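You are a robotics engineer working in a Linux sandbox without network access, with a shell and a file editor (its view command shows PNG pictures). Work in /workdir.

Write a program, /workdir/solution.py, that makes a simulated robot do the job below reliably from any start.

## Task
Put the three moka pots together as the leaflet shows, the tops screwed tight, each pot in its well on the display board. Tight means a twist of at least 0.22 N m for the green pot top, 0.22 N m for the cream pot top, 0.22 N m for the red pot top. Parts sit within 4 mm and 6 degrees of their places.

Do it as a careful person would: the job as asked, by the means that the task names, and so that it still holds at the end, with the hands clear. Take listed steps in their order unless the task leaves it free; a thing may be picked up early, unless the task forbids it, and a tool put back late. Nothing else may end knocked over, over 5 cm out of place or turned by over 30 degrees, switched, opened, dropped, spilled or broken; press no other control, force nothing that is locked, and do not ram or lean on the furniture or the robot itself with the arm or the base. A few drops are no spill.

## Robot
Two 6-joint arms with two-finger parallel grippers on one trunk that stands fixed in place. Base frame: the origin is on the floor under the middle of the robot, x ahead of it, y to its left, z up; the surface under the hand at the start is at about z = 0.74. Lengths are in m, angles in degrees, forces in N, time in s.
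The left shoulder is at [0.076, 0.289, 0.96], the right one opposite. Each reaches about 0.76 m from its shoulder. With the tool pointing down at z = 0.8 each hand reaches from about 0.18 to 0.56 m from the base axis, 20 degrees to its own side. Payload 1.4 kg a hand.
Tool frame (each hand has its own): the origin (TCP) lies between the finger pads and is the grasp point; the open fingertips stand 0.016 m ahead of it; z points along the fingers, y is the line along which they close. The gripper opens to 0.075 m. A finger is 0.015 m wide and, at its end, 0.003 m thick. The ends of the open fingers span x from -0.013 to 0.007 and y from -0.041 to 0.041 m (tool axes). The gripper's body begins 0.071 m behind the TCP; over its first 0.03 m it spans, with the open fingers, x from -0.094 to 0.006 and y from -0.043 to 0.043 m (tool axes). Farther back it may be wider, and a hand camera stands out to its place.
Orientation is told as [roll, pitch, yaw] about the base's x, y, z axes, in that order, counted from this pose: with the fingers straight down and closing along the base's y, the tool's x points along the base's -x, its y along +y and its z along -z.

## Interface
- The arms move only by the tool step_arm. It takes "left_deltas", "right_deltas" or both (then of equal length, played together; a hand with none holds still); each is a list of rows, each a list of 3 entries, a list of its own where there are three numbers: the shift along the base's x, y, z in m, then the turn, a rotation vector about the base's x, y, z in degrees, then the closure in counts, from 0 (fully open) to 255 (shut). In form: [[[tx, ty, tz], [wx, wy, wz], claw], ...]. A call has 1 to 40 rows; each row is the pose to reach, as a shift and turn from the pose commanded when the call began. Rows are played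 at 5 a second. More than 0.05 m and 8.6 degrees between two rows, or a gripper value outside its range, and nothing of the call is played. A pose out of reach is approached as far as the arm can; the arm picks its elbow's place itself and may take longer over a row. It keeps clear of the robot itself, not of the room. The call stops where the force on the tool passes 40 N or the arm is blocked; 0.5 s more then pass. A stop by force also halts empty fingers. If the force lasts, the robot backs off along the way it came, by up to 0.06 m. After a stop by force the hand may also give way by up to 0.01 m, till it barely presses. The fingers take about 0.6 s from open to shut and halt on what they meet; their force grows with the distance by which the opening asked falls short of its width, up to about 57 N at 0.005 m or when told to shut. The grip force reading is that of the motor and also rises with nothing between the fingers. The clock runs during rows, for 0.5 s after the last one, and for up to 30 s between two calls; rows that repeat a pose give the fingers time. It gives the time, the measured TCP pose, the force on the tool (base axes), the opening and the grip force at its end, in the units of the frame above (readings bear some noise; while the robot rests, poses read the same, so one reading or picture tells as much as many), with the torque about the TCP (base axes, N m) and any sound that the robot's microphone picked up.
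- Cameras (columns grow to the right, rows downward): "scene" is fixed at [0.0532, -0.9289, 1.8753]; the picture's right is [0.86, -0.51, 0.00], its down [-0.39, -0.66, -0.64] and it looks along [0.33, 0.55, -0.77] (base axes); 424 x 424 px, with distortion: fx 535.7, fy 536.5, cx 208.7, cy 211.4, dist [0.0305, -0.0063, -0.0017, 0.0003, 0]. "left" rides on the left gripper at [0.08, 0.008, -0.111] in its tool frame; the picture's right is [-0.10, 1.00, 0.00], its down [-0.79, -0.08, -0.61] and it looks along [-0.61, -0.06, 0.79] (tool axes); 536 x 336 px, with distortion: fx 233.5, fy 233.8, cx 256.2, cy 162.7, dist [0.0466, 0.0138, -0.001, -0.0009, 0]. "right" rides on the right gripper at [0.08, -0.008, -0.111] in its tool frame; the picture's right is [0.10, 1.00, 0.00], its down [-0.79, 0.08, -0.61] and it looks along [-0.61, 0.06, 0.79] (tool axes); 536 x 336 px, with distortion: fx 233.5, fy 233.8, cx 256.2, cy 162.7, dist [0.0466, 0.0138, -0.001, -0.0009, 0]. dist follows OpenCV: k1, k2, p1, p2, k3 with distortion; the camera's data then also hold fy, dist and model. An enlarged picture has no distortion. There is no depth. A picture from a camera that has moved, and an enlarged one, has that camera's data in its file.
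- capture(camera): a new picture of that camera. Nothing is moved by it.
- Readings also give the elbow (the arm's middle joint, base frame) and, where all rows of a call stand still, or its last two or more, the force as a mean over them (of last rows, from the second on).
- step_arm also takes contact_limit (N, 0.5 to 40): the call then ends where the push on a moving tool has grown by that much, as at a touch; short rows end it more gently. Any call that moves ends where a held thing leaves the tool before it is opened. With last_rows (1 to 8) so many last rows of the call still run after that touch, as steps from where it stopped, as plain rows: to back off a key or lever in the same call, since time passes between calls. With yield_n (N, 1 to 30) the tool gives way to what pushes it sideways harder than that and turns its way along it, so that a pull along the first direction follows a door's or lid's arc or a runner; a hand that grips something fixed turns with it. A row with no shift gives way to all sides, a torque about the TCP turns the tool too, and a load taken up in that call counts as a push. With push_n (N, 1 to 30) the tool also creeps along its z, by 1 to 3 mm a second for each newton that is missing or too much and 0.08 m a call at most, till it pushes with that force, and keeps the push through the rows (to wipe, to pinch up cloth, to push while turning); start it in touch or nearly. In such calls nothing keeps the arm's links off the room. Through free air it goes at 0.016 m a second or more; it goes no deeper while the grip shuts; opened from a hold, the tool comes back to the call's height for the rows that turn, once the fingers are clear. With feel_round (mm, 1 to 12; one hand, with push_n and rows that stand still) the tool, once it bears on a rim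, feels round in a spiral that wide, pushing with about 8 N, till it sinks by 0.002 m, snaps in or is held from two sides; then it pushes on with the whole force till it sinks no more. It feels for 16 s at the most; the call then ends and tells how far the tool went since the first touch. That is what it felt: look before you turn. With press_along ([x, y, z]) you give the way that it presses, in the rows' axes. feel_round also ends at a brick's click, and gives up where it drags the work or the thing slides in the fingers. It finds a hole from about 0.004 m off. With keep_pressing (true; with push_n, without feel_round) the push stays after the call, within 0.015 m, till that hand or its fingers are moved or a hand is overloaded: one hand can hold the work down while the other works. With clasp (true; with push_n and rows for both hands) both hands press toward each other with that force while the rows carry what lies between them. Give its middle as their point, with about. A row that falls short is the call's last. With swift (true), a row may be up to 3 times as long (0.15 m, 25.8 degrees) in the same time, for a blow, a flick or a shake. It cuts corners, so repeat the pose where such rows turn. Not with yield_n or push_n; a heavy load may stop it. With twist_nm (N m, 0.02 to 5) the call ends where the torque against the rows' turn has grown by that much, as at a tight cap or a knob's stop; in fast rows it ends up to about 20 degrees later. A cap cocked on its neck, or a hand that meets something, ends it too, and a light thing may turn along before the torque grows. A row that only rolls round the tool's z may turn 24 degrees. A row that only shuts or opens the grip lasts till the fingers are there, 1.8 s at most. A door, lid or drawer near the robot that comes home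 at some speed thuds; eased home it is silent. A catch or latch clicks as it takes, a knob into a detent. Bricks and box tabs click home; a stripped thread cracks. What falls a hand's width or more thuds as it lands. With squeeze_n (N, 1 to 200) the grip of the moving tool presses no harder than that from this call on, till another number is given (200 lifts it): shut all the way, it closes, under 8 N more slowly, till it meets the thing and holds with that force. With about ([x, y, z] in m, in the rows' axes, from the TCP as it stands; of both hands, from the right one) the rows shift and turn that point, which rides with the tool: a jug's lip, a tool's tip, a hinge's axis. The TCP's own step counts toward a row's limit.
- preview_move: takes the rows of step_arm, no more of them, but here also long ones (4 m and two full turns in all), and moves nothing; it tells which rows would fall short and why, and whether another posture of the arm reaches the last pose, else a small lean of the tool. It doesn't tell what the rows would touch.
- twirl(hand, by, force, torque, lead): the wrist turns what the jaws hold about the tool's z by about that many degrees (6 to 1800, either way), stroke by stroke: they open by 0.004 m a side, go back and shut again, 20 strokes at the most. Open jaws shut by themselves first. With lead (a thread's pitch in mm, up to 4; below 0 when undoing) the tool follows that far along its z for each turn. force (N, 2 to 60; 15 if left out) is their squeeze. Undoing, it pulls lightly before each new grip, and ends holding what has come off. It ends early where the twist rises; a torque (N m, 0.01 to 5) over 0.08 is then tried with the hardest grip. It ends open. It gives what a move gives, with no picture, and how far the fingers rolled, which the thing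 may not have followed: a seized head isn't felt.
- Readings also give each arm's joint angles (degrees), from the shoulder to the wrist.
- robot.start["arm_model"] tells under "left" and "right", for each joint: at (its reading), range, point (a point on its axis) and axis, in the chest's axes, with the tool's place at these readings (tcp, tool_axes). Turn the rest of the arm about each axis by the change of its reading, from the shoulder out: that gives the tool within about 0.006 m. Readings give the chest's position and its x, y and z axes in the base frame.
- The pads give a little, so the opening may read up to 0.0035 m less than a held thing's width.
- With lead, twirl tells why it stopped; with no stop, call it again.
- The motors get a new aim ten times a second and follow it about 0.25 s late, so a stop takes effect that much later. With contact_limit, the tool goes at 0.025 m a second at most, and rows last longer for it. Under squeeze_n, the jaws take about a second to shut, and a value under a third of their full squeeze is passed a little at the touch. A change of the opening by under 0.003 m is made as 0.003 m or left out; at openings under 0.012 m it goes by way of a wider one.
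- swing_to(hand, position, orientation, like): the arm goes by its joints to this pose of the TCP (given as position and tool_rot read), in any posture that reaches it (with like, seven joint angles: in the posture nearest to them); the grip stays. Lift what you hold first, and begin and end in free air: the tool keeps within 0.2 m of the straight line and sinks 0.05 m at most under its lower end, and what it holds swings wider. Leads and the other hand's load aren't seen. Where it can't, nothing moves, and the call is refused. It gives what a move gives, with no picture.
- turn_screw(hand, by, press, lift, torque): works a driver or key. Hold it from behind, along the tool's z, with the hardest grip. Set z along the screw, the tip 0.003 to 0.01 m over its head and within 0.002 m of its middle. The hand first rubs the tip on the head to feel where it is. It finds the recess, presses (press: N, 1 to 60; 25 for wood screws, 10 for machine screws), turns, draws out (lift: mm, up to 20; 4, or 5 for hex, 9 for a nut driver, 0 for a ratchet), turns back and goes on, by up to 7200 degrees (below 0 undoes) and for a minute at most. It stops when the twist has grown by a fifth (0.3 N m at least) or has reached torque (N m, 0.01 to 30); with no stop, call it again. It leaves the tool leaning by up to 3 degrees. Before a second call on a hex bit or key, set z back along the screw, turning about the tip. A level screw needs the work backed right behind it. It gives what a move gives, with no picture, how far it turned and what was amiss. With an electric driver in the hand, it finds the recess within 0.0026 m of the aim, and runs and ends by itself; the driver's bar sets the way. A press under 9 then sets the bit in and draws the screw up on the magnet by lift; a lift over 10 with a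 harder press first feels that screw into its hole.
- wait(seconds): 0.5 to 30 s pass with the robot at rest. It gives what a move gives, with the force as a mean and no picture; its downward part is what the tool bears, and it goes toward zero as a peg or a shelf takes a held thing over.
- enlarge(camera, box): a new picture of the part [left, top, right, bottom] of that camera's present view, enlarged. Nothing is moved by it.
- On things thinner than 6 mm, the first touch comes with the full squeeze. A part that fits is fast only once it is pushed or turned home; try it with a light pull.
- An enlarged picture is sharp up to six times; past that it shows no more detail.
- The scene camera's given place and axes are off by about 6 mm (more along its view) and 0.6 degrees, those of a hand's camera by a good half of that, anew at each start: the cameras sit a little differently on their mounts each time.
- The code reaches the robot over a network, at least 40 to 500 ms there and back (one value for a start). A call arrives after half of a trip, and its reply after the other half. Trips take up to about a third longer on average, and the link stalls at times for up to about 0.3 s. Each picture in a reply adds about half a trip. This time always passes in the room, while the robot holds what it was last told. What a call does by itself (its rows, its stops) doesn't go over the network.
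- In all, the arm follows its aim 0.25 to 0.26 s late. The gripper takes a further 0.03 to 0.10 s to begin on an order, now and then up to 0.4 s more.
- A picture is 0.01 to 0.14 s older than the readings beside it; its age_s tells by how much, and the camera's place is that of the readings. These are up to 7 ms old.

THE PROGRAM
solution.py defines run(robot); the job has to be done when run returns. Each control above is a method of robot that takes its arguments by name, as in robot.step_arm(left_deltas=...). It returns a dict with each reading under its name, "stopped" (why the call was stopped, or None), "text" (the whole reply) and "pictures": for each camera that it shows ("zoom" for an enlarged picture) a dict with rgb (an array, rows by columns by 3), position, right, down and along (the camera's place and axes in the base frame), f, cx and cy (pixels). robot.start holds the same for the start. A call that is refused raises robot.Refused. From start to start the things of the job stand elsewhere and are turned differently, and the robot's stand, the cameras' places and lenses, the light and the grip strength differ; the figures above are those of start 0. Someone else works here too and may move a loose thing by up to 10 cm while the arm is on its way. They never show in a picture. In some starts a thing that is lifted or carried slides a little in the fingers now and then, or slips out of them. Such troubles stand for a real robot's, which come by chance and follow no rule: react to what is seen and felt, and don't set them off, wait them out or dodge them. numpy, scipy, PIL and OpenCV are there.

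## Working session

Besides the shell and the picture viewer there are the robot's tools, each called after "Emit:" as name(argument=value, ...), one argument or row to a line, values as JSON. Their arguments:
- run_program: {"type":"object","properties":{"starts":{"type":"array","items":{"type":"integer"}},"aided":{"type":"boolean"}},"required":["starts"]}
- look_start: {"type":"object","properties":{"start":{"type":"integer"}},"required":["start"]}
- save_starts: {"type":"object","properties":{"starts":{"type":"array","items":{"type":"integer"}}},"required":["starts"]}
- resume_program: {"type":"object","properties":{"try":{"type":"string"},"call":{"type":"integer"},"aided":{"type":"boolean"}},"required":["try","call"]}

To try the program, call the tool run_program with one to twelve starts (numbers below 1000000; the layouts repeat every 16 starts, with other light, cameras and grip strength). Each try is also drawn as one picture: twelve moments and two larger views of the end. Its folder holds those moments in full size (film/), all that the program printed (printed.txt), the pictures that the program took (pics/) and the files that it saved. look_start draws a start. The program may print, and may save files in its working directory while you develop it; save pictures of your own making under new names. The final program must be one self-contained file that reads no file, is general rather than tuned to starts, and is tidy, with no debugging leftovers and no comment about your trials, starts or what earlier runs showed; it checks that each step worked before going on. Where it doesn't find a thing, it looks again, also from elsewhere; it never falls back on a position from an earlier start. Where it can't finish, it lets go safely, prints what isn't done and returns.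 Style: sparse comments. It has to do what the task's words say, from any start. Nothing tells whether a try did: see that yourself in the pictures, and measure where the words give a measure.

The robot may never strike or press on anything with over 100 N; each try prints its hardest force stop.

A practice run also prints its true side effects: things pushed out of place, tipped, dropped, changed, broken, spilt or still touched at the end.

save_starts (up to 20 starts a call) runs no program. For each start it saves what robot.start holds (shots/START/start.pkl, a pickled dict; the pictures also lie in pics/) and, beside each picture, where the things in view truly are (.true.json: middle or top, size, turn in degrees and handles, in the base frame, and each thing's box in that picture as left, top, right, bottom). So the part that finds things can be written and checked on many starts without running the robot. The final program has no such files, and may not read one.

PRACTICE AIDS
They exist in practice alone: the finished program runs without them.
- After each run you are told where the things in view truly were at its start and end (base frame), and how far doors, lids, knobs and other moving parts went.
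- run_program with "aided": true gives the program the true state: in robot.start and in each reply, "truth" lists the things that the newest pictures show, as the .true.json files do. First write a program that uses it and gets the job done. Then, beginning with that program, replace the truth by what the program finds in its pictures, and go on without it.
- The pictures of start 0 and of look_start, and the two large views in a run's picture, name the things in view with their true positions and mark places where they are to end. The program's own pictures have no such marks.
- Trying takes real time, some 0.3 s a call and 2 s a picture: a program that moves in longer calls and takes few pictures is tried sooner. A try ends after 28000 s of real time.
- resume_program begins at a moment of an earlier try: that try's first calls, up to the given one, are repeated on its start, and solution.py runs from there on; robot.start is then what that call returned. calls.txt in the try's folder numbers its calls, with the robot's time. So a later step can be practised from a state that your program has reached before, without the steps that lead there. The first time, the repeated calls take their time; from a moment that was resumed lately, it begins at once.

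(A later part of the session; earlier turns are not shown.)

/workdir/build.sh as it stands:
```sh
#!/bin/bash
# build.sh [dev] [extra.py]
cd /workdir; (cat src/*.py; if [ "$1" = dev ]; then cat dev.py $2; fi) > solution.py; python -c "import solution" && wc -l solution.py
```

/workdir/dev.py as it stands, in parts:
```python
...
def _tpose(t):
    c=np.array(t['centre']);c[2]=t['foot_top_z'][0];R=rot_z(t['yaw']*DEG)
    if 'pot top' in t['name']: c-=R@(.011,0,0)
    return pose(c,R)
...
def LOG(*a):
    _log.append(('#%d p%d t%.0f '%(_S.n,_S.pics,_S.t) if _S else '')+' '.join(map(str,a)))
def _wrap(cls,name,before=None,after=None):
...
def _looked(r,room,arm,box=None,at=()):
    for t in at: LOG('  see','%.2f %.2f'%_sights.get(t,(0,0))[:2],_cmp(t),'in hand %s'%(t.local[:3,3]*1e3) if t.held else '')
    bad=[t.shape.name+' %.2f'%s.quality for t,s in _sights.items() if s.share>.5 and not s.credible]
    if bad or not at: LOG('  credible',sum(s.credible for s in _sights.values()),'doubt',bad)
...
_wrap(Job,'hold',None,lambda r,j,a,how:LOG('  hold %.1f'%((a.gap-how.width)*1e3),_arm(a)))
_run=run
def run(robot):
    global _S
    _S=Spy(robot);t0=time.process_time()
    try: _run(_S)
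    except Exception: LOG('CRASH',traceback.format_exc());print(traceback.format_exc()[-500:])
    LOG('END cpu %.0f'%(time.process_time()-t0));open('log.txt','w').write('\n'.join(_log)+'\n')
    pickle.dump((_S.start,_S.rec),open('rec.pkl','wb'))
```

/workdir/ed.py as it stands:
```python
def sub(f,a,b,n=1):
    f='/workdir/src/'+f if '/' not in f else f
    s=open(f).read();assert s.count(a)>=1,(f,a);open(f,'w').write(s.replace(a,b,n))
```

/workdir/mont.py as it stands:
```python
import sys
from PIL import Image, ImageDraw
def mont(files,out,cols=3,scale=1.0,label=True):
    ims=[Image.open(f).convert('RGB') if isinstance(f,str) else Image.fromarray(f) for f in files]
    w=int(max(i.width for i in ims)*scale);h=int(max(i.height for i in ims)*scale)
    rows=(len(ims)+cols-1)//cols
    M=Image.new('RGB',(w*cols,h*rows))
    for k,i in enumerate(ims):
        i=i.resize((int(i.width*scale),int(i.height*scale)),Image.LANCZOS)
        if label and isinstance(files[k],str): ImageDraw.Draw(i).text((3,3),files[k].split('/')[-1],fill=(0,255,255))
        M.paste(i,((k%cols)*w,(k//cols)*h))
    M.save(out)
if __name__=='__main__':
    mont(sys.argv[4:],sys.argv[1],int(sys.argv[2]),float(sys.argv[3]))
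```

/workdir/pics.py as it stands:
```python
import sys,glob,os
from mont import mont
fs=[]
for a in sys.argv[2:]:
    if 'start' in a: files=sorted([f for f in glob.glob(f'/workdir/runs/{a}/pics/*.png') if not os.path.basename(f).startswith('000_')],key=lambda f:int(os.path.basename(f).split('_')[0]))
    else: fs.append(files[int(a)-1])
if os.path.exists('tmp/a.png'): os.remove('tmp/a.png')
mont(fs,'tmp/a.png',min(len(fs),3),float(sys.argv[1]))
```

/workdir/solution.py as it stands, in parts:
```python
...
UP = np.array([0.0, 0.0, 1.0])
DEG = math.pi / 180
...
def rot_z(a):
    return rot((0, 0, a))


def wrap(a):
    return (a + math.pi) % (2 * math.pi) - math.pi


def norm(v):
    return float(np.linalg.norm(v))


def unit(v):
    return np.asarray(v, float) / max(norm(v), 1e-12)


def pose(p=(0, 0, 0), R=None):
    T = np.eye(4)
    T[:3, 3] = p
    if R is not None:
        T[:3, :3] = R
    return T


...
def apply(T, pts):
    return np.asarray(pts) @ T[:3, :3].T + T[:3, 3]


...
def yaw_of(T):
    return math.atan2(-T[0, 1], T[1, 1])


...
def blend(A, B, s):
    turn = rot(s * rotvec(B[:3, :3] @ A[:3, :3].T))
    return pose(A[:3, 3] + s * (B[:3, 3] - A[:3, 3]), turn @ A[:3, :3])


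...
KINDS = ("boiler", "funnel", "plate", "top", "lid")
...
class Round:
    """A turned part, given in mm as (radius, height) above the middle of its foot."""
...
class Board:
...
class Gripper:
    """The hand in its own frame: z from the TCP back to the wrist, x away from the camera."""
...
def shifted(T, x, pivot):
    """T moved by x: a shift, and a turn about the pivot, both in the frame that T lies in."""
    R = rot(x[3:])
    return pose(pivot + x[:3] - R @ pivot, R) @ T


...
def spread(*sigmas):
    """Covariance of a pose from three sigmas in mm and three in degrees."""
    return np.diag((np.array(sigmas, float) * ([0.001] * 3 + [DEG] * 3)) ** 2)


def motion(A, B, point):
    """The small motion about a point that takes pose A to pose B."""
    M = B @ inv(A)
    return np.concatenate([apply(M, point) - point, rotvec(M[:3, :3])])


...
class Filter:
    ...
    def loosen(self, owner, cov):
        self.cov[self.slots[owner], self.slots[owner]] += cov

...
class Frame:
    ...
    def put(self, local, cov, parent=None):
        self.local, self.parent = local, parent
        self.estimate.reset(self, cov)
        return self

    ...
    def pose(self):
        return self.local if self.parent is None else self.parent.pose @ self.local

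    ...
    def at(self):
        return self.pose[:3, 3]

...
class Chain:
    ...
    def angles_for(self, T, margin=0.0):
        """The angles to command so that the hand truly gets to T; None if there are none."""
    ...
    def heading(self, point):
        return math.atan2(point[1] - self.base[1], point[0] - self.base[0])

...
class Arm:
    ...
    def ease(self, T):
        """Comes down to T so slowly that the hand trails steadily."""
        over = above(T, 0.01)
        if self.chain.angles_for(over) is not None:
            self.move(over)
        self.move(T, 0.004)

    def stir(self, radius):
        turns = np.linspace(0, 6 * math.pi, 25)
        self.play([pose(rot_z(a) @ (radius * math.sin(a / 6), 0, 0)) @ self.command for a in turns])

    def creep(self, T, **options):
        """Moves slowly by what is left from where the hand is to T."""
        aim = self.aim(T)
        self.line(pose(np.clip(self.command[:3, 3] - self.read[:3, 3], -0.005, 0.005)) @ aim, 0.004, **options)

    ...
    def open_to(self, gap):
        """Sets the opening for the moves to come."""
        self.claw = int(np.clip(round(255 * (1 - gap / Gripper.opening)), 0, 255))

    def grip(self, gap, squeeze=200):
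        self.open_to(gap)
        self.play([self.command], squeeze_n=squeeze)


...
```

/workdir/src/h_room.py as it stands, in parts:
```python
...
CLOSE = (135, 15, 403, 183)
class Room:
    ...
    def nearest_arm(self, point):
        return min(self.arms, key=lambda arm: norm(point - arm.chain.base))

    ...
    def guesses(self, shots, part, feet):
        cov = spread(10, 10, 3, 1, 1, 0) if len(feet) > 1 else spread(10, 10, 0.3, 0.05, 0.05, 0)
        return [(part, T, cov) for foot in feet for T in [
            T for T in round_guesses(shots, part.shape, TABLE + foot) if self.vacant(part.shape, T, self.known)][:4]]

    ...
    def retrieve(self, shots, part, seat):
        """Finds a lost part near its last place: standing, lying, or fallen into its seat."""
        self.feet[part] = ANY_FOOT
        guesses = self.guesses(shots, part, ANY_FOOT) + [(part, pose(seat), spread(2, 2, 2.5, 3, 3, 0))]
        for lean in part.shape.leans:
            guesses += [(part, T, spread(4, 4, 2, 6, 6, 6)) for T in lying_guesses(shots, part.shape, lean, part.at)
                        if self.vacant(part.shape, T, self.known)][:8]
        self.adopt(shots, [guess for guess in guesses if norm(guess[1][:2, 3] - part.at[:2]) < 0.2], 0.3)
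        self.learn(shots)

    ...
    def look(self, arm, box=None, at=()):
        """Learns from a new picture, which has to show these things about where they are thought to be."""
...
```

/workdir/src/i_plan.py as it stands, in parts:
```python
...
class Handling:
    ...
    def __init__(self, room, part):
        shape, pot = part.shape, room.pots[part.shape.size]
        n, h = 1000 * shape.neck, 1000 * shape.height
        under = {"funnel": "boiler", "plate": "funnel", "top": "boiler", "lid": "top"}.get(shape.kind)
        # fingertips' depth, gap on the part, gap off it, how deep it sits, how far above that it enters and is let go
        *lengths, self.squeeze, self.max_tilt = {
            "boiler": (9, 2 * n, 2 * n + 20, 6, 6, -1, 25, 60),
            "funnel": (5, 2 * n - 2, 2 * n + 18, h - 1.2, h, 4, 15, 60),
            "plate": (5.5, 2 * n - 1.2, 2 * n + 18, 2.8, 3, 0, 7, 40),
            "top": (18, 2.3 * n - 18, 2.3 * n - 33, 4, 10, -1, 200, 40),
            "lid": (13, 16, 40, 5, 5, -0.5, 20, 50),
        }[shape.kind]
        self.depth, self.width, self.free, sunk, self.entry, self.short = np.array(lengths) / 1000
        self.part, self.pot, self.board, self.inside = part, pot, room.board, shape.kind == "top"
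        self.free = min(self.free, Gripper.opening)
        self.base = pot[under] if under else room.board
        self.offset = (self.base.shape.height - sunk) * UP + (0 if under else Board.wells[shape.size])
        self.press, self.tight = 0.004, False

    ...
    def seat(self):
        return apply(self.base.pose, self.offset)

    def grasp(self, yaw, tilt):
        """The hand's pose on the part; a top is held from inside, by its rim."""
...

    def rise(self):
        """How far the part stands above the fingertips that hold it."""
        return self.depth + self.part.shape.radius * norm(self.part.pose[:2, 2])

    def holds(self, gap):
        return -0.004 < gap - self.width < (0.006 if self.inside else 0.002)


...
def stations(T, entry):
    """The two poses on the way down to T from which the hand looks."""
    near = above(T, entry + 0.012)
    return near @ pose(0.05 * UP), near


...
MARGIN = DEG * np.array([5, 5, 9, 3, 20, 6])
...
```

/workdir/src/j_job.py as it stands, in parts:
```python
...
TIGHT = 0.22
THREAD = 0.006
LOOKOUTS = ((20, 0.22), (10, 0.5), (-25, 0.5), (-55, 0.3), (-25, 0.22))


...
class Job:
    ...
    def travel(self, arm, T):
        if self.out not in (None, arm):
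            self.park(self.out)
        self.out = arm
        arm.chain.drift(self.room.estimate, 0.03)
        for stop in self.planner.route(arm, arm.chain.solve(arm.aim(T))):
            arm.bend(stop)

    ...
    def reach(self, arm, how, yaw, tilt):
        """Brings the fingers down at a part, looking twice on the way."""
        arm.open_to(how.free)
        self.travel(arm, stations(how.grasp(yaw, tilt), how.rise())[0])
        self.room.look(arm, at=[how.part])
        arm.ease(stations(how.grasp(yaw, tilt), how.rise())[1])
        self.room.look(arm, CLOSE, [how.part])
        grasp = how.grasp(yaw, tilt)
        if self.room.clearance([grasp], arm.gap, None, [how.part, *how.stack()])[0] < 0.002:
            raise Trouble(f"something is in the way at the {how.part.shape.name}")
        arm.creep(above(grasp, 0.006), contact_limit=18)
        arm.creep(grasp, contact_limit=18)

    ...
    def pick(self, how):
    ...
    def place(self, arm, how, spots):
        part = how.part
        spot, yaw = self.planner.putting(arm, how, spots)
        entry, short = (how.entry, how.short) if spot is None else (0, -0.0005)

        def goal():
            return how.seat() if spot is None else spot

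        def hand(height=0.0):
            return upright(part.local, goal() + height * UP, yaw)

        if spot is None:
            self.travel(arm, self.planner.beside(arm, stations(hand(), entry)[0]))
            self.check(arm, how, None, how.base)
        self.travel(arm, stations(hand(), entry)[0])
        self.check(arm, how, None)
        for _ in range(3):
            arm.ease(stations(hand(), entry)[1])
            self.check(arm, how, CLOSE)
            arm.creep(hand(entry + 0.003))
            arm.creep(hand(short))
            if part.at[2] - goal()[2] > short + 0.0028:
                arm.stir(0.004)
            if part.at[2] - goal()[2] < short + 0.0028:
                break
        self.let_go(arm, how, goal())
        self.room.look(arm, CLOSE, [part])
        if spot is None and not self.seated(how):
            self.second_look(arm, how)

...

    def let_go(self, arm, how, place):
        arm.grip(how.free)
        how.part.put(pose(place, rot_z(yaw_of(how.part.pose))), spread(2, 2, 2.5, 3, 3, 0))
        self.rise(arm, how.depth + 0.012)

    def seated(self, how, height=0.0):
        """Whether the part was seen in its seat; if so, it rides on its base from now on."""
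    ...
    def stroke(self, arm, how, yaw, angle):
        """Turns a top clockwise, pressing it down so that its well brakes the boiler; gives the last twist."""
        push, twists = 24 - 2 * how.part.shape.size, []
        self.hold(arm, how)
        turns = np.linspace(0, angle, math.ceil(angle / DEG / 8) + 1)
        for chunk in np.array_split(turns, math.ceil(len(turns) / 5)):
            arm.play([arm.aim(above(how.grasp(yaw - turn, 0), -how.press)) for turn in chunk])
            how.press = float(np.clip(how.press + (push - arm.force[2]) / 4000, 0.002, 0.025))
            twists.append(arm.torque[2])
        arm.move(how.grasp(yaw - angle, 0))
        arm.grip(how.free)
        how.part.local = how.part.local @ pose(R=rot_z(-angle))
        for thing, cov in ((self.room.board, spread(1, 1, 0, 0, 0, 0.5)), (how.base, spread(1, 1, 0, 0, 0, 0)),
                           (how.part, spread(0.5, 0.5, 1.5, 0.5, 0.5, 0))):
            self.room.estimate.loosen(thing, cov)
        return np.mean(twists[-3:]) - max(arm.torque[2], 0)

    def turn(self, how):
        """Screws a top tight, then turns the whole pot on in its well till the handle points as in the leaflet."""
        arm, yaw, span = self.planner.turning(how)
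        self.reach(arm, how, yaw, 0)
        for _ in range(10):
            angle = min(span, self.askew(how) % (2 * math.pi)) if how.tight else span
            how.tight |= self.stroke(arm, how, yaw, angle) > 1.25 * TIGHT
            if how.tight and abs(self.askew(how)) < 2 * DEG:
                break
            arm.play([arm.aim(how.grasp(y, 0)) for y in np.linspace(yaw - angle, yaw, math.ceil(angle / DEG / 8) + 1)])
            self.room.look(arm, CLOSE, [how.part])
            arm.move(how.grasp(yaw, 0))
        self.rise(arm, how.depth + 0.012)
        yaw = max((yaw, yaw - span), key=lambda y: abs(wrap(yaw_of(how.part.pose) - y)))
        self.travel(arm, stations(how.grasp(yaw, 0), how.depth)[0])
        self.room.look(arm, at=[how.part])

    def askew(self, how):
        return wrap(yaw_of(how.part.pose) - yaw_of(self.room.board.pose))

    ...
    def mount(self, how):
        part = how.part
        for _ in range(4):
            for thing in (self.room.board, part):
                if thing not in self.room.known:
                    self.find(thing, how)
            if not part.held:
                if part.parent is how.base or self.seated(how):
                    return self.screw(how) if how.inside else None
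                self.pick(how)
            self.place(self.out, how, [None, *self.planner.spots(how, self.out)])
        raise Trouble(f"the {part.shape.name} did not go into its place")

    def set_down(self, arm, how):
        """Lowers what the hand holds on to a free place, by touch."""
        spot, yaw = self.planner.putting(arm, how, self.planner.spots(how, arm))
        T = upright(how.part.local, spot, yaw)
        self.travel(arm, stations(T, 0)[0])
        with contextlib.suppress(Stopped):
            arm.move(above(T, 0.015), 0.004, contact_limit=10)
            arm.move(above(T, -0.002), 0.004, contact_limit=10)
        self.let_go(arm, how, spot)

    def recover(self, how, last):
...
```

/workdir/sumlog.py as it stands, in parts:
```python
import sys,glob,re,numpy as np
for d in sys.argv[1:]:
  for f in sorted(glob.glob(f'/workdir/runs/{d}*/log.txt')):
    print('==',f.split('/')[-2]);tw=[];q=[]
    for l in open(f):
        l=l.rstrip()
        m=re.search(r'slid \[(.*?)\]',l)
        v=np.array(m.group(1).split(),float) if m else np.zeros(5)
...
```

```bash
cd /workdir; python sumlog.py 022 2>/dev/null | cut -c1-170 | head -90
```

```text
== 022_start40
#588 p135 t1076 END cpu 133
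| 0.08 0.00 0.02 0.30 0.37 0.47 | 0.08 0.04 0.04 0.30 0.45 | 0.08 0.07 0.07 0.35 0.35
== 022_start41
#617 p135 t1218 END cpu 134
| 0.05 0.08 0.12 0.35 0.48 0.43 | 0.06 0.09 0.08 0.28 0.34 0.37 | 0.07 -0.01 0.05 0.26 0.37 0.35 0.49
== 022_start42
#16 p14 t9 identify 1 missing ['cream lid'] [] median err [-11.5 -2.4 -0. ]
#151 p53 t276 STIR l lag [ 0.8 1.3 5. ] 0.0 F [ 0.8 -1.7 7.4] Tz 0.02 gap 51.2
#157 p54 t290 STIR l lag [ 1.1 1.1 4.1] -0.0 F [-1.2 4. 5.5] Tz 0.04 gap 51.2
#163 p55 t304 STIR l lag [ 1. 0.2 4.4] 0.1 F [ 1.8 -4. 7.4] Tz 0.02 gap 51.2
#597 p138 t1088 END cpu 140
| 0.08 0.06 0.07 0.34 0.42 | 0.10 0.07 0.06 0.28 0.42 | 0.07 0.08 0.08 0.21 0.37 0.43
== 022_start43
#14 p12 t9 identify 1 missing ['medium boiler', 'cream lid'] WRONG ['green lid'] median err [ 9.6 10.1 0. ]
#126 p46 t204 NOT SEATED large funnel [ 1.1 1.4 3.1] 6.5 base large boiler [ 362. -171.8 752.1] tilt 0.2 yaw -36 | err [ 8. 6.2 0.1] tilt 0 yaw -138
#129 p47 t208 NOT SEATED large funnel [ 0.7 1.4 3.4] 6.1 base large boiler [ 362. -171.8 752.1] tilt 0.2 yaw -36 | err [ 8. 6.2 0.1] tilt 0 yaw -138
#138 p49 t221 EVENT {'stopped': 'stopped in row 3 (right hand): the held thing left the tool; the commanded pose is now the measured one', 'stopped in row 3 (right hand)'
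#138 p49 t221 TROUBLE in play stopped in row 3 (right hand): the held thing left the tool; the commanded pose is now the measured one
#148 p53 t231 retrieve True large funnel [ 362.5 -173.6 761.6] tilt 0.7 | err [ 8.5 6.4 0.6] tilt 0 yaw -105
#645 p145 t1117 END cpu 175
| 0.04 0.04 -0.02 0.19 0.42 0.34 | 0.06 0.07 0.01 0.26 0.32 | 0.08 0.05 0.09 0.26 0.32 0.38 | 0.25
== 022_start44
#17 p15 t7 identify 1 missing ['small boiler'] [] median err [-3.8 -1. 0. ]
#170 p60 t267 STIR l lag [-0.9 -0.6 6.3] -0.0 F [ 0.2 -1. 21.3] Tz 0.02 gap 43.7
#176 p61 t281 STIR l lag [ 0.5 -0.3 5.3] -0.1 F [ 0.2 -0.1 19.9] Tz -0.01 gap 43.7
#182 p62 t294 STIR l lag [-0.8 0.4 5.5] -0.2 F [ 1.4 -0.8 22.3] Tz 0.00 gap 43.7
#207 p69 t328 NOT SEATED large plate [-0.8 -3.2 0.6] 0.4 base large funnel [252.9 -90.2 761.5] tilt 0.4 | err [-6.1 1.8 0.5] tilt 0 yaw -143
#261 p84 t401 TROUBLE in look the red top is not where it was
#271 p88 t411 retrieve True red top [ 576.1 -351.8 738.8] tilt 0.2 yaw -59 | err [-3.3 0.8 -1.2] tilt 0 yaw -59
#664 p150 t1149 END cpu 139
| 0.05 0.09 0.09 0.25 0.48 0.46 | 0.10 0.08 0.04 0.25 0.41 0.37 0.43 | 0.06 0.08 0.02 0.24 0.36 0.27 0.47
== 022_start45
#18 p16 t8 identify 1 missing ['green lid'] [] median err [-0.6 -5.2 -0. ]
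#128 p49 t220 STIR r lag [ 0.1 -2. 4.1] -0.3 F [-0.7 0.3 14.3] Tz 0.04 gap 57.8
#134 p50 t234 STIR r lag [ 0.1 -2.1 4.2] -0.3 F [ 1.4 0.9 17.7] Tz 0.05 gap 57.8
#140 p51 t248 STIR r lag [-0.3 -2.3 3.4] -0.3 F [-1. 1.2 14.2] Tz 0.01 gap 57.8
#164 p57 t285 STIR r lag [ 0.8 0.7 2.7] 0.1 F [-2.1 -1.9 12.2] Tz -0.04 gap 50.9
#170 p58 t299 STIR r lag [ 2. 1.1 3.9] -0.1 F [-8. -4.2 15.4] Tz -0.10 gap 50.9
#176 p59 t313 STIR r lag [ 1.3 1.5 2.4] -0.0 F [-4.2 -3.3 4.7] Tz -0.04 gap 50.9
#247 p78 t402 NOT SEATED medium plate [-2.1 -2.5 0.8] 0.2 base medium funnel [ 308.5 -127.7 760.8] tilt 0.4 | err [-0.5 -2.7 -0.2] tilt 0 yaw 97
#250 p79 t406 NOT SEATED medium plate [-1.5 -2.9 1. ] 0.2 base medium funnel [ 308.5 -127.7 760.8] tilt 0.4 | err [-0.5 -2.7 -0.2] tilt 0 yaw 97
#261 p82 t419 see 0.35 0.92 medium funnel [ 308.3 -127.7 760.9] tilt 0.3 | err [-6.7 2.3 -1.1] tilt 22 yaw 90
#636 p151 t1079 END cpu 142
| 0.05 0.12 0.13 0.31 0.49 | 0.04 0.07 0.12 0.33 0.41 | 0.08 0.08 0.09 0.37 0.39 | 0.25
```

```bash
cd /workdir && awk '/PICK medium plate/{f=1} /PICK small plate/{f=0} f' runs/022_start45/log.txt | sed 's/  */ /g' | cut -c1-175; echo; awk '/PICK large funnel/{f=1} /PICK medium funnel/{f=0} f' runs/022_start43/log.txt | sed 's/  */ /g' | cut -c1-175 | grep -v credible; python pics.py 0.8 022_start45 77 78 79 81 82 84 85 022_start43 46 49
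```

```text
#224 p72 t375 PICK medium plate right tilt 0 yaw 38 cost 2
#228 p73 t380 see 0.96 1.00 medium plate [446.1 -91.8 758.1] tilt 0.0 | err [-1.9 -4.8 0.1] tilt 0 yaw -95 
#231 p74 t383 see 0.91 1.00 medium plate [446.1 -91.8 758.1] tilt 0.0 | err [-1.9 -4.8 0.1] tilt 0 yaw -95 
#232 p74 t385 creep miss [-0.5 -0.3 -0.9] r lag [-0.3 -0. 1.4] -0.2 F [-5. -3.3 2.8] Tz -0.01 gap 71.9
#233 p74 t386 creep miss [-0.6 -0.6 -1.1] r lag [-0.9 -0.6 0.3] -0.2 F [-7. -3.2 0.9] Tz -0.05 gap 71.9
#234 p74 t388 hold -1.6 r lag [-0.1 -0.6 -0.5] -0.2 F [-3. -0.5 0.5] Tz -0.04 gap 51.2
#235 p74 t390 put None yaw 35
#237 p75 t392 see 0.90 0.81 medium plate [ 368.5 -208.5 902.5] tilt 0.8 | err [-2.5 -3.5 -1.5] tilt 0 yaw -99 in hand [ 2.1 0.1 -16.5]
#237 p75 t392 see 0.66 0.92 medium funnel [ 308.1 -127.9 760.9] tilt 0.3 | err [-2.9 -3.9 -0.1] tilt 0 yaw 100 
#239 p76 t394 see 0.81 0.81 medium plate [ 310.6 -129.5 875.8] tilt 0.4 | err [-2.4 -3.5 -1.2] tilt 1 yaw -98 in hand [ 2.4 0.1 -16.9]
#242 p77 t397 see 0.90 0.84 medium plate [ 307.9 -129.8 827.8] tilt 0.6 | err [-2.1 -3.8 -1.2] tilt 1 yaw -98 in hand [ 2.1 0. -16.3]
#243 p77 t399 creep miss [ 0.3 0.3 -0.4] r lag [ 0.2 -0.4 1.8] 0.2 F [ 0.8 0.1 1.2] Tz -0.02 gap 51.2
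#244 p77 t400 creep miss [ 0.5 0.2 1.8] r lag [ 0.7 -0.2 3.7] 0.1 F [ 4.6 2.3 10.9] Tz -0.08 gap 51.1
#247 p78 t402 see 0.84 1.00 medium plate [ 306.3 -130.5 810.7] tilt 0.3 | err [-2.7 -3.5 0.7] tilt 0 yaw -104 
#247 p78 t402 credible 2 doubt ['medium boiler 0.62']
#247 p78 t402 NOT SEATED medium plate [-2.1 -2.5 0.8] 0.2 base medium funnel [ 308.5 -127.7 760.8] tilt 0.4 | err [-0.5 -2.7 -0.2] tilt 0 yaw 97
#250 p79 t406 see 0.55 1.00 medium plate [ 307. -130.9 810.9] tilt 0.2 | err [-2. -3.9 0.9] tilt 0 yaw -104 
#250 p79 t406 NOT SEATED medium plate [-1.5 -2.9 1. ] 0.2 base medium funnel [ 308.5 -127.7 760.8] tilt 0.4 | err [-0.5 -2.7 -0.2] tilt 0 yaw 97
#250 p79 t406 PICK medium plate right tilt 0 yaw 34 cost 1
#252 p80 t408 see 0.73 1.00 medium plate [ 307.2 -131. 810.2] tilt 0.5 | err [-1.8 -4. 0.2] tilt 0 yaw -104 
#255 p81 t411 see 0.81 1.00 medium plate [ 307.2 -131. 810.2] tilt 0.4 | err [-1.8 -4. 0.2] tilt 0 yaw -104 
#256 p81 t413 creep miss [-0.3 1.3 -0.4] r lag [-1.3 1.7 1. ] -0.2 F [-0.6 0.6 2.2] Tz -0.03 gap 72.1
#257 p81 t414 creep miss [-0.4 -0. 0.4] r lag [-1.7 1.6 1.4] -0.3 F [-1. -0.3 0.6] Tz -0.05 gap 72.1
#258 p81 t416 hold -1.4 r lag [-1. 1.1 0.6] -0.2 F [-1.1 -0.1 0.5] Tz -0.03 gap 51.4
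#259 p81 t418 put None yaw 35
#261 p82 t419 see 0.82 0.85 medium plate [ 366.5 -209.4 901.4] tilt 0.8 | err [-2.5 -3.4 -0.6] tilt 0 yaw -103 in hand [ 0.7 0.1 -20.2]
#261 p82 t419 see 0.35 0.92 medium funnel [ 308.3 -127.7 760.9] tilt 0.3 | err [-6.7 2.3 -1.1] tilt 22 yaw 90 
#263 p83 t421 see 0.80 0.85 medium plate [ 310.9 -126.7 874.4] tilt 0.9 | err [-1.1 -2.7 -1.6] tilt 1 yaw -102 in hand [ 1.2 0.2 -21. ]
#266 p84 t424 see 0.72 0.87 medium plate [ 308. -126.4 827.7] tilt 4.7 | err [-1. -2.4 2.7] tilt 8 yaw -102 in hand [ 1.8 0.2 -20.2]
#267 p84 t426 creep miss [ 0.2 -0.1 -1.3] r lag [ 0.1 0.5 0.4] -0.2 F [-4.4 -2. 1. ] Tz 0.01 gap 51.2
#268 p84 t427 creep miss [ 0.5 0.1 0.8] r lag [ 0.6 0.6 1.1] -0.2 F [-0.9 0.4 1.9] Tz 0.00 gap 51.2
#271 p85 t429 see 0.76 0.99 medium plate [ 307.8 -128.7 810.3] tilt 0.5 | err [-2.2 -3.7 0.3] tilt 0 yaw -102 
#271 p85 t429 seated medium plate [-0. -0.7 0.1] 0.6 base medium funnel [ 308. -127.7 761. ] tilt 0.3 | err [-2. -1.7 0. ] tilt 0 yaw 91

#103 p40 t168 PICK large funnel right tilt 30 yaw 35 cost 34
#106 p41 t178 see 0.62 1.00 large funnel [565.9 -68.3 746.4] tilt 0.4 | err [ 6.9 8.7 0.4] tilt 0 yaw -90 
#109 p42 t181 see 0.80 1.00 large funnel [566. -68.4 746.4] tilt 0.4 | err [ 7. 8.6 0.4] tilt 0 yaw -90 
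#110 p42 t183 creep miss [-0.2 0.4 -2.2] r lag [-1.4 -0.1 -0.4] 0.3 F [ 4.8 1.7 0.8] Tz -0.02 gap 75.0
#111 p42 t184 creep miss [ 1.1 0.5 2.5] r lag [-0.1 0.4 2.1] 0.1 F [ 0.1 0.3 1.7] Tz -0.01 gap 75.0
#112 p42 t186 hold -0.8 r lag [ 0.2 0. 1. ] 0.2 F [ 1.4 1.2 1.7] Tz 0.01 gap 58.2
#113 p42 t187 put None yaw 23
#116 p43 t191 see 0.71 0.88 large funnel [288.5 -91.9 903.6] tilt 0.8 | err [ 9.5 7.1 0.6] tilt 1 yaw -100 in hand [-32.5 -0.2 -65.6]
#116 p43 t191 see 0.67 0.49 large boiler [ 362.5 -171.6 752.3] tilt 0.4 yaw -36 | err [ 8.5 6.4 0.3] tilt 0 yaw -138 
#118 p44 t193 see 0.68 0.89 large funnel [ 338.7 -183.5 877.3] tilt 0.2 | err [ 10.7 7.5 0.3] tilt 0 yaw -102 in hand [-32. -0.3 -66.1]
#121 p45 t196 see 0.82 0.90 large funnel [ 359. -173.7 834.1] tilt 0.8 | err [ 9. 6.3 1.1] tilt 1 yaw -102 in hand [-32.5 -0.3 -65.3]
#122 p45 t198 creep miss [-0.5 0.9 0.2] r lag [-0.8 -0.7 0.6] -0.2 F [-0.5 0.3 1.8] Tz -0.02 gap 58.2
#123 p45 t202 creep miss [ 1.9 -0.1 0.8] r lag [ 1.1 -0.8 1.4] -0.2 F [-0.7 1.5 1.9] Tz -0.08 gap 58.2
#126 p46 t204 see 0.83 0.87 large funnel [ 357.3 -173.2 764.9] tilt 6.6 | err [ 5.3 5.8 4.9] tilt 7 yaw -101 
#126 p46 t204 NOT SEATED large funnel [ 1.1 1.4 3.1] 6.5 base large boiler [ 362. -171.8 752.1] tilt 0.2 yaw -36 | err [ 8. 6.2 0.1] tilt 0 yaw -138
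#129 p47 t208 see 0.78 0.88 large funnel [ 357.3 -172.8 765.1] tilt 6.2 | err [ 5.3 6.2 5.1] tilt 7 yaw -101 
#129 p47 t208 NOT SEATED large funnel [ 0.7 1.4 3.4] 6.1 base large boiler [ 362. -171.8 752.1] tilt 0.2 yaw -36 | err [ 8. 6.2 0.1] tilt 0 yaw -138
#129 p47 t208 PICK large funnel right tilt 0 yaw 13 cost 1
#131 p48 t211 see 0.66 0.93 large funnel [ 357. -172.9 765.1] tilt 6.4 | err [ 5. 6.1 5.1] tilt 7 yaw -101 
#134 p49 t214 see 0.87 0.93 large funnel [ 356.9 -173.4 765.2] tilt 6.5 | err [ 4.9 5.6 5.2] tilt 7 yaw -101 
#135 p49 t216 creep miss [ 0.7 -0.2 -1.2] r lag [ 0.2 -0.2 0.4] 0.5 F [-0.5 -0.6 0.9] Tz 0.05 gap 75.0
#136 p49 t217 creep miss [ 0.3 -0.2 0.7] r lag [ 0.5 -0.3 0.9] 0.5 F [-0.3 -0.1 1.9] Tz 0.04 gap 75.0
#137 p49 t220 hold -1.2 r lag [ 0.2 -0.5 0.9] 0.1 F [ 2.7 1.7 2.1] Tz 0.00 gap 57.8
#138 p49 t221 EVENT {'stopped': 'stopped in row 3 (right hand): the held thing left the tool; the commanded pose is now the measured one', 'stopped in row 3 (right hand)': 'th
#138 p49 t221 TROUBLE in play stopped in row 3 (right hand): the held thing left the tool; the commanded pose is now the measured one
#138 p49 t221 RECOVER
#140 p49 t224 FIND large funnel
#148 p53 t231 retrieve True large funnel [ 362.5 -173.6 761.6] tilt 0.7 | err [ 8.5 6.4 0.6] tilt 0 yaw -105
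#148 p53 t231 seated large funnel [ 0.8 -0.8 0.2] 0.9 base large boiler [ 361.7 -171.7 752.1] tilt 0.2 yaw -36 | err [ 7.7 7.3 0.1] tilt 0 yaw -138
```

View /workdir/tmp/a.png

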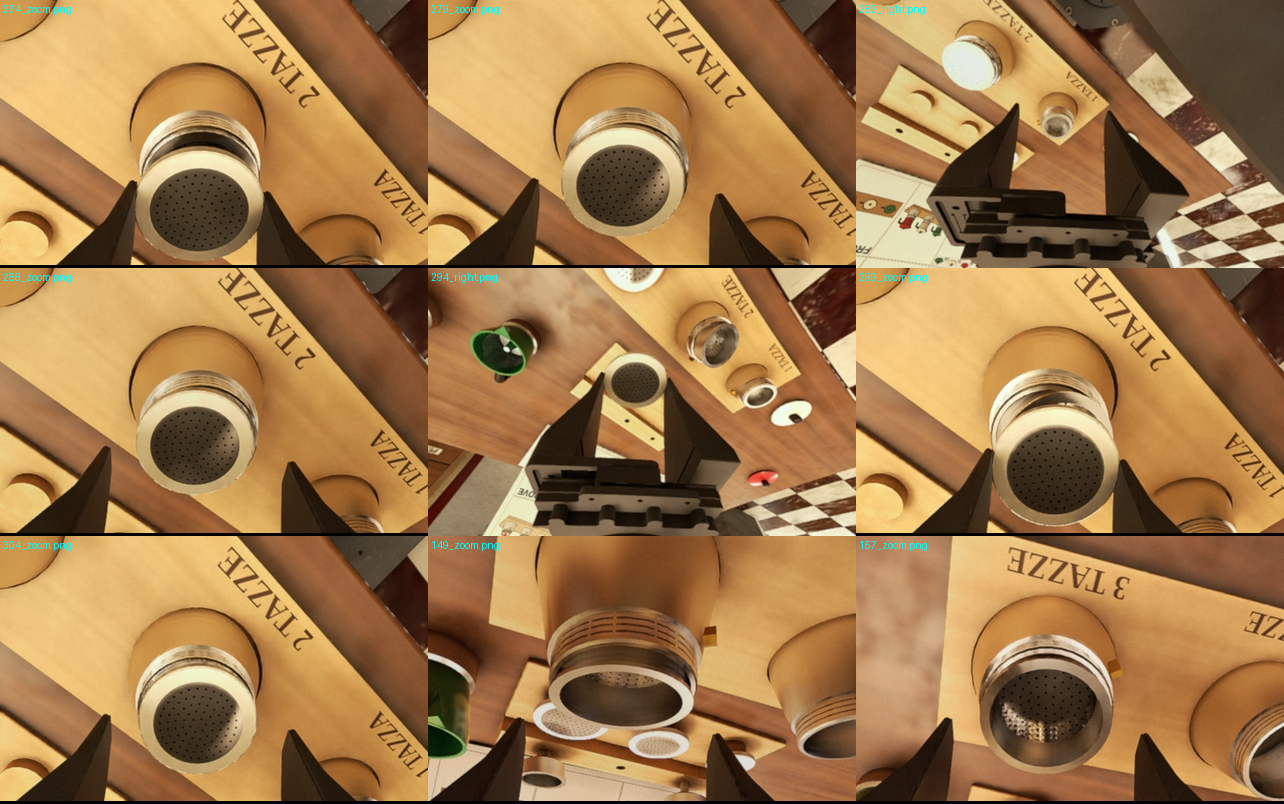

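```bash
cd /workdir
cat > tmp/e.py <<'E'
import sys;sys.path.insert(0,'/workdir')
from ed import sub
sub('i_plan.py','''        # fingertips' depth, gap on the part, gap off it, how deep it sits, how far above that it enters and is let go
''','''        # fingertips' depth, gap on the part and off it, how deep it sits, and how far above that it enters,
        # is let go, counts as stuck
''')
sub('i_plan.py','6, 6, -1, 25, 60)','6, 6, -1, 2.2, 25, 60)')
sub('i_plan.py','h - 1.2, h, 4, 15, 60)','h - 1.2, h, 6.5, 13, 15, 60)')
sub('i_plan.py','2.8, 3, 0, 7, 40)','2.8, 3, 1, 5, 7, 40)')
sub('i_plan.py','4, 10, -1, 200, 40)','4, 10, -1, 2.2, 200, 40)')
sub('i_plan.py','5, 5, -0.5, 20, 50)','5, 5, -0.5, 2.4, 20, 50)')
sub('i_plan.py','self.entry, self.short =','self.entry, self.short, self.stuck =')
sub('j_job.py','''            if part.at[2] - goal()[2] > short + 0.0028:
                arm.stir(0.004)
            if part.at[2] - goal()[2] < short + 0.0028:
''','''            if part.at[2] - goal()[2] > how.stuck:
                arm.stir(0.004)
            if part.at[2] - goal()[2] < how.stuck:
''')
sub('j_job.py','''    def rise(self''','''    def approach(self, arm, T, entry):
        """Travels to the upper station over T, or as near to it as the arm reaches."""
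        far, near = stations(T, entry)
        poses = (blend(far, near, s) for s in (0, 0.3, 0.6))
        self.travel(arm, next((P for P in poses if arm.chain.angles_for(P, MARGIN / 4) is not None), near))

    def rise(self''')
sub('j_job.py','self.travel(arm, stations(how.grasp(yaw, tilt), how.rise())[0])','self.approach(arm, how.grasp(yaw, tilt), how.rise())')
sub('j_job.py','self.travel(arm, stations(hand(), entry)[0])','self.approach(arm, hand(), entry)')
sub('j_job.py','self.travel(arm, stations(how.grasp(yaw, 0), how.depth)[0])','self.approach(arm, how.grasp(yaw, 0), how.depth)')
sub('j_job.py','self.travel(arm, stations(T, 0)[0])','self.approach(arm, T, 0)')
sub('j_job.py','''        how.part.local = how.part.local @ pose(R=rot_z(-angle))
''','''        how.part.local = how.part.local @ pose(R=rot_z(WRIST_GIVE * twists[-1] - angle))
''')
sub('j_job.py','''self.askew(how) % (2 * math.pi)) if''','''self.askew(how) % (2 * math.pi) + 2 * TIGHT * WRIST_GIVE) if''')
sub('j_job.py','''THREAD = 0.006
''','''THREAD = 0.006
WRIST_GIVE = 7 * DEG
''')
sub('h_room.py',''' + [(part, pose(seat), spread(2, 2, 2.5, 3, 3, 0))]
''','''
        for tilt, way in [(0, 0), *itertools.product(DEG * np.array([8, 16, 24]), DEG * np.arange(0, 360, 30))]:
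            x = np.array([0, 0, part.shape.neck * math.sin(tilt), *rot_z(way) @ (tilt, 0, 0)])
            guesses.append((part, shifted(pose(seat), x, seat + part.mark), spread(2, 2, 2.5, 4, 4, 0)))
''')
sub('j_job.py','''        self.let_go(arm, how, goal())
        self.room.look(arm, CLOSE, [part])
        if spot is None and not self.seated(how):
''','''        arm.grip(how.free)
        self.leave(arm, how, goal())
        if spot is None and not self.seated(how):
''')
sub('j_job.py','''    def let_go(self, arm, how, place):
        arm.grip(how.free)
        how.part.put(pose(place, rot_z(yaw_of(how.part.pose))), spread(2, 2, 2.5, 3, 3, 0))
        self.rise(arm, how.depth + 0.012)
''','''    def leave(self, arm, how, place):
        how.part.put(pose(place, rot_z(yaw_of(how.part.pose))), spread(2, 2, 2.5, 3, 3, 0))
        self.room.estimate.loosen(how.pot["boiler"], spread(1, 1, 0, 0, 0, 0))
        self.rise(arm, how.depth + 0.012)
        if abs(arm.gap - how.free) > 0.01:
            arm.grip(how.free)
        self.room.look(arm, CLOSE, [how.part])

    def press_home(self, how):
        """Pushes down the high side of a part that is cocked in its seat."""
        part, arm = how.part, self.room.nearest_arm(how.part.at)
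        rim = part.mark - (part.shape.radius - 0.003) * unit(part.pose[:3, 2] * (1, 1, 0)) + Gripper.tip * UP
        R = rot_z(arm.chain.heading(part.at))
        arm.open_to(how.free)
        self.approach(arm, pose(how.seat() + rim, R), 2 * how.rise())
        self.room.look(arm, at=[part])
        arm.open_to(0.004)
        arm.ease(stations(pose(how.seat() + rim, R), 2 * how.rise())[1])
        with contextlib.suppress(Stopped):
            arm.creep(pose(how.seat() + rim, R), contact_limit=18)
        self.leave(arm, how, how.seat())
''')
sub('j_job.py','''        for _ in range(4):
            for thing in (self.room.board, part):''','''        for count in range(5):
            for thing in (self.room.board, part):''')
sub('j_job.py','''                self.pick(how)
''','''                if how.cocked() and count < 2:
                    self.press_home(how)
                    continue
                self.pick(how)
''')
sub('j_job.py','''        self.let_go(arm, how, spot)
''','''        arm.grip(how.free)
        self.leave(arm, how, spot)
''')
sub('i_plan.py','''    def holds(''','''    def cocked(self):
        off = apply(self.part.pose, self.part.mark) - self.seat()
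        return self.part.shape.kind == "funnel" and norm(off[:2]) < 0.008

    def holds(''')
sub('/workdir/dev.py',"'in hand %s'%(t.local[:3,3]*1e3) if t.held else ''","'slid %s'%(motion(_ih[0],t.local,np.array([0,0,-.012]))*([1e3]*3+[1/DEG]*3))[:5] if t.held else ''")
sub('/workdir/dev.py',"_run=run","""_ih=[np.eye(4)]
_wrap(Job,'pick',None,lambda r,j,how:_ih.__setitem__(0,how.part.local.copy()))
_wrap(Job,'check',lambda j,a,how,*x:abs(a.gap-_g[0])>.0005 and (LOG('  GAP %.1f -> %.1f'%(_g[0]*1e3,a.gap*1e3)),_g.__setitem__(0,a.gap)));_g=[0]
_wrap(Job,'hold',None,lambda r,j,a,how:_g.__setitem__(0,a.gap));_wrap(Job,'press_home',lambda *a:LOG('EVENT press home'))
def _verdict():
    T=_S.truth;b=T.get('display board');out=[]
    for i in range(3 if b else 0):
        w=apply(_tpose(b),Board.wells[i]);h=.752+.052+.008*i
        for k,z in zip(KINDS,(.752,.7612,h-.0016,h-.01,h-.01+.061+.008*i)):
            t=T[Round(k,i).name];d=(_tpose(t)[:3,3]-(*w[:2],z))*1e3
            if norm(d)>3.3 or t['tilt']>3 or (k=='top' and abs(wrap((t['yaw']-b['yaw'])*DEG))>4*DEG): out.append('%s %s tilt %s yaw %.0f'%(Round(k,i).name,d,t['tilt'],t['yaw']-b['yaw']))
    return out
_run=run""")
sub('/workdir/dev.py',"LOG('END cpu %.0f'%(time.process_time()-t0))","LOG('END cpu %.0f'%(time.process_time()-t0),_verdict())")
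E
python tmp/e.py && ./build.sh dev && python -m pyflakes solution.py 2>&1 | head -5
```

```text
1756 solution.py
python3.13: No module named pyflakes
```

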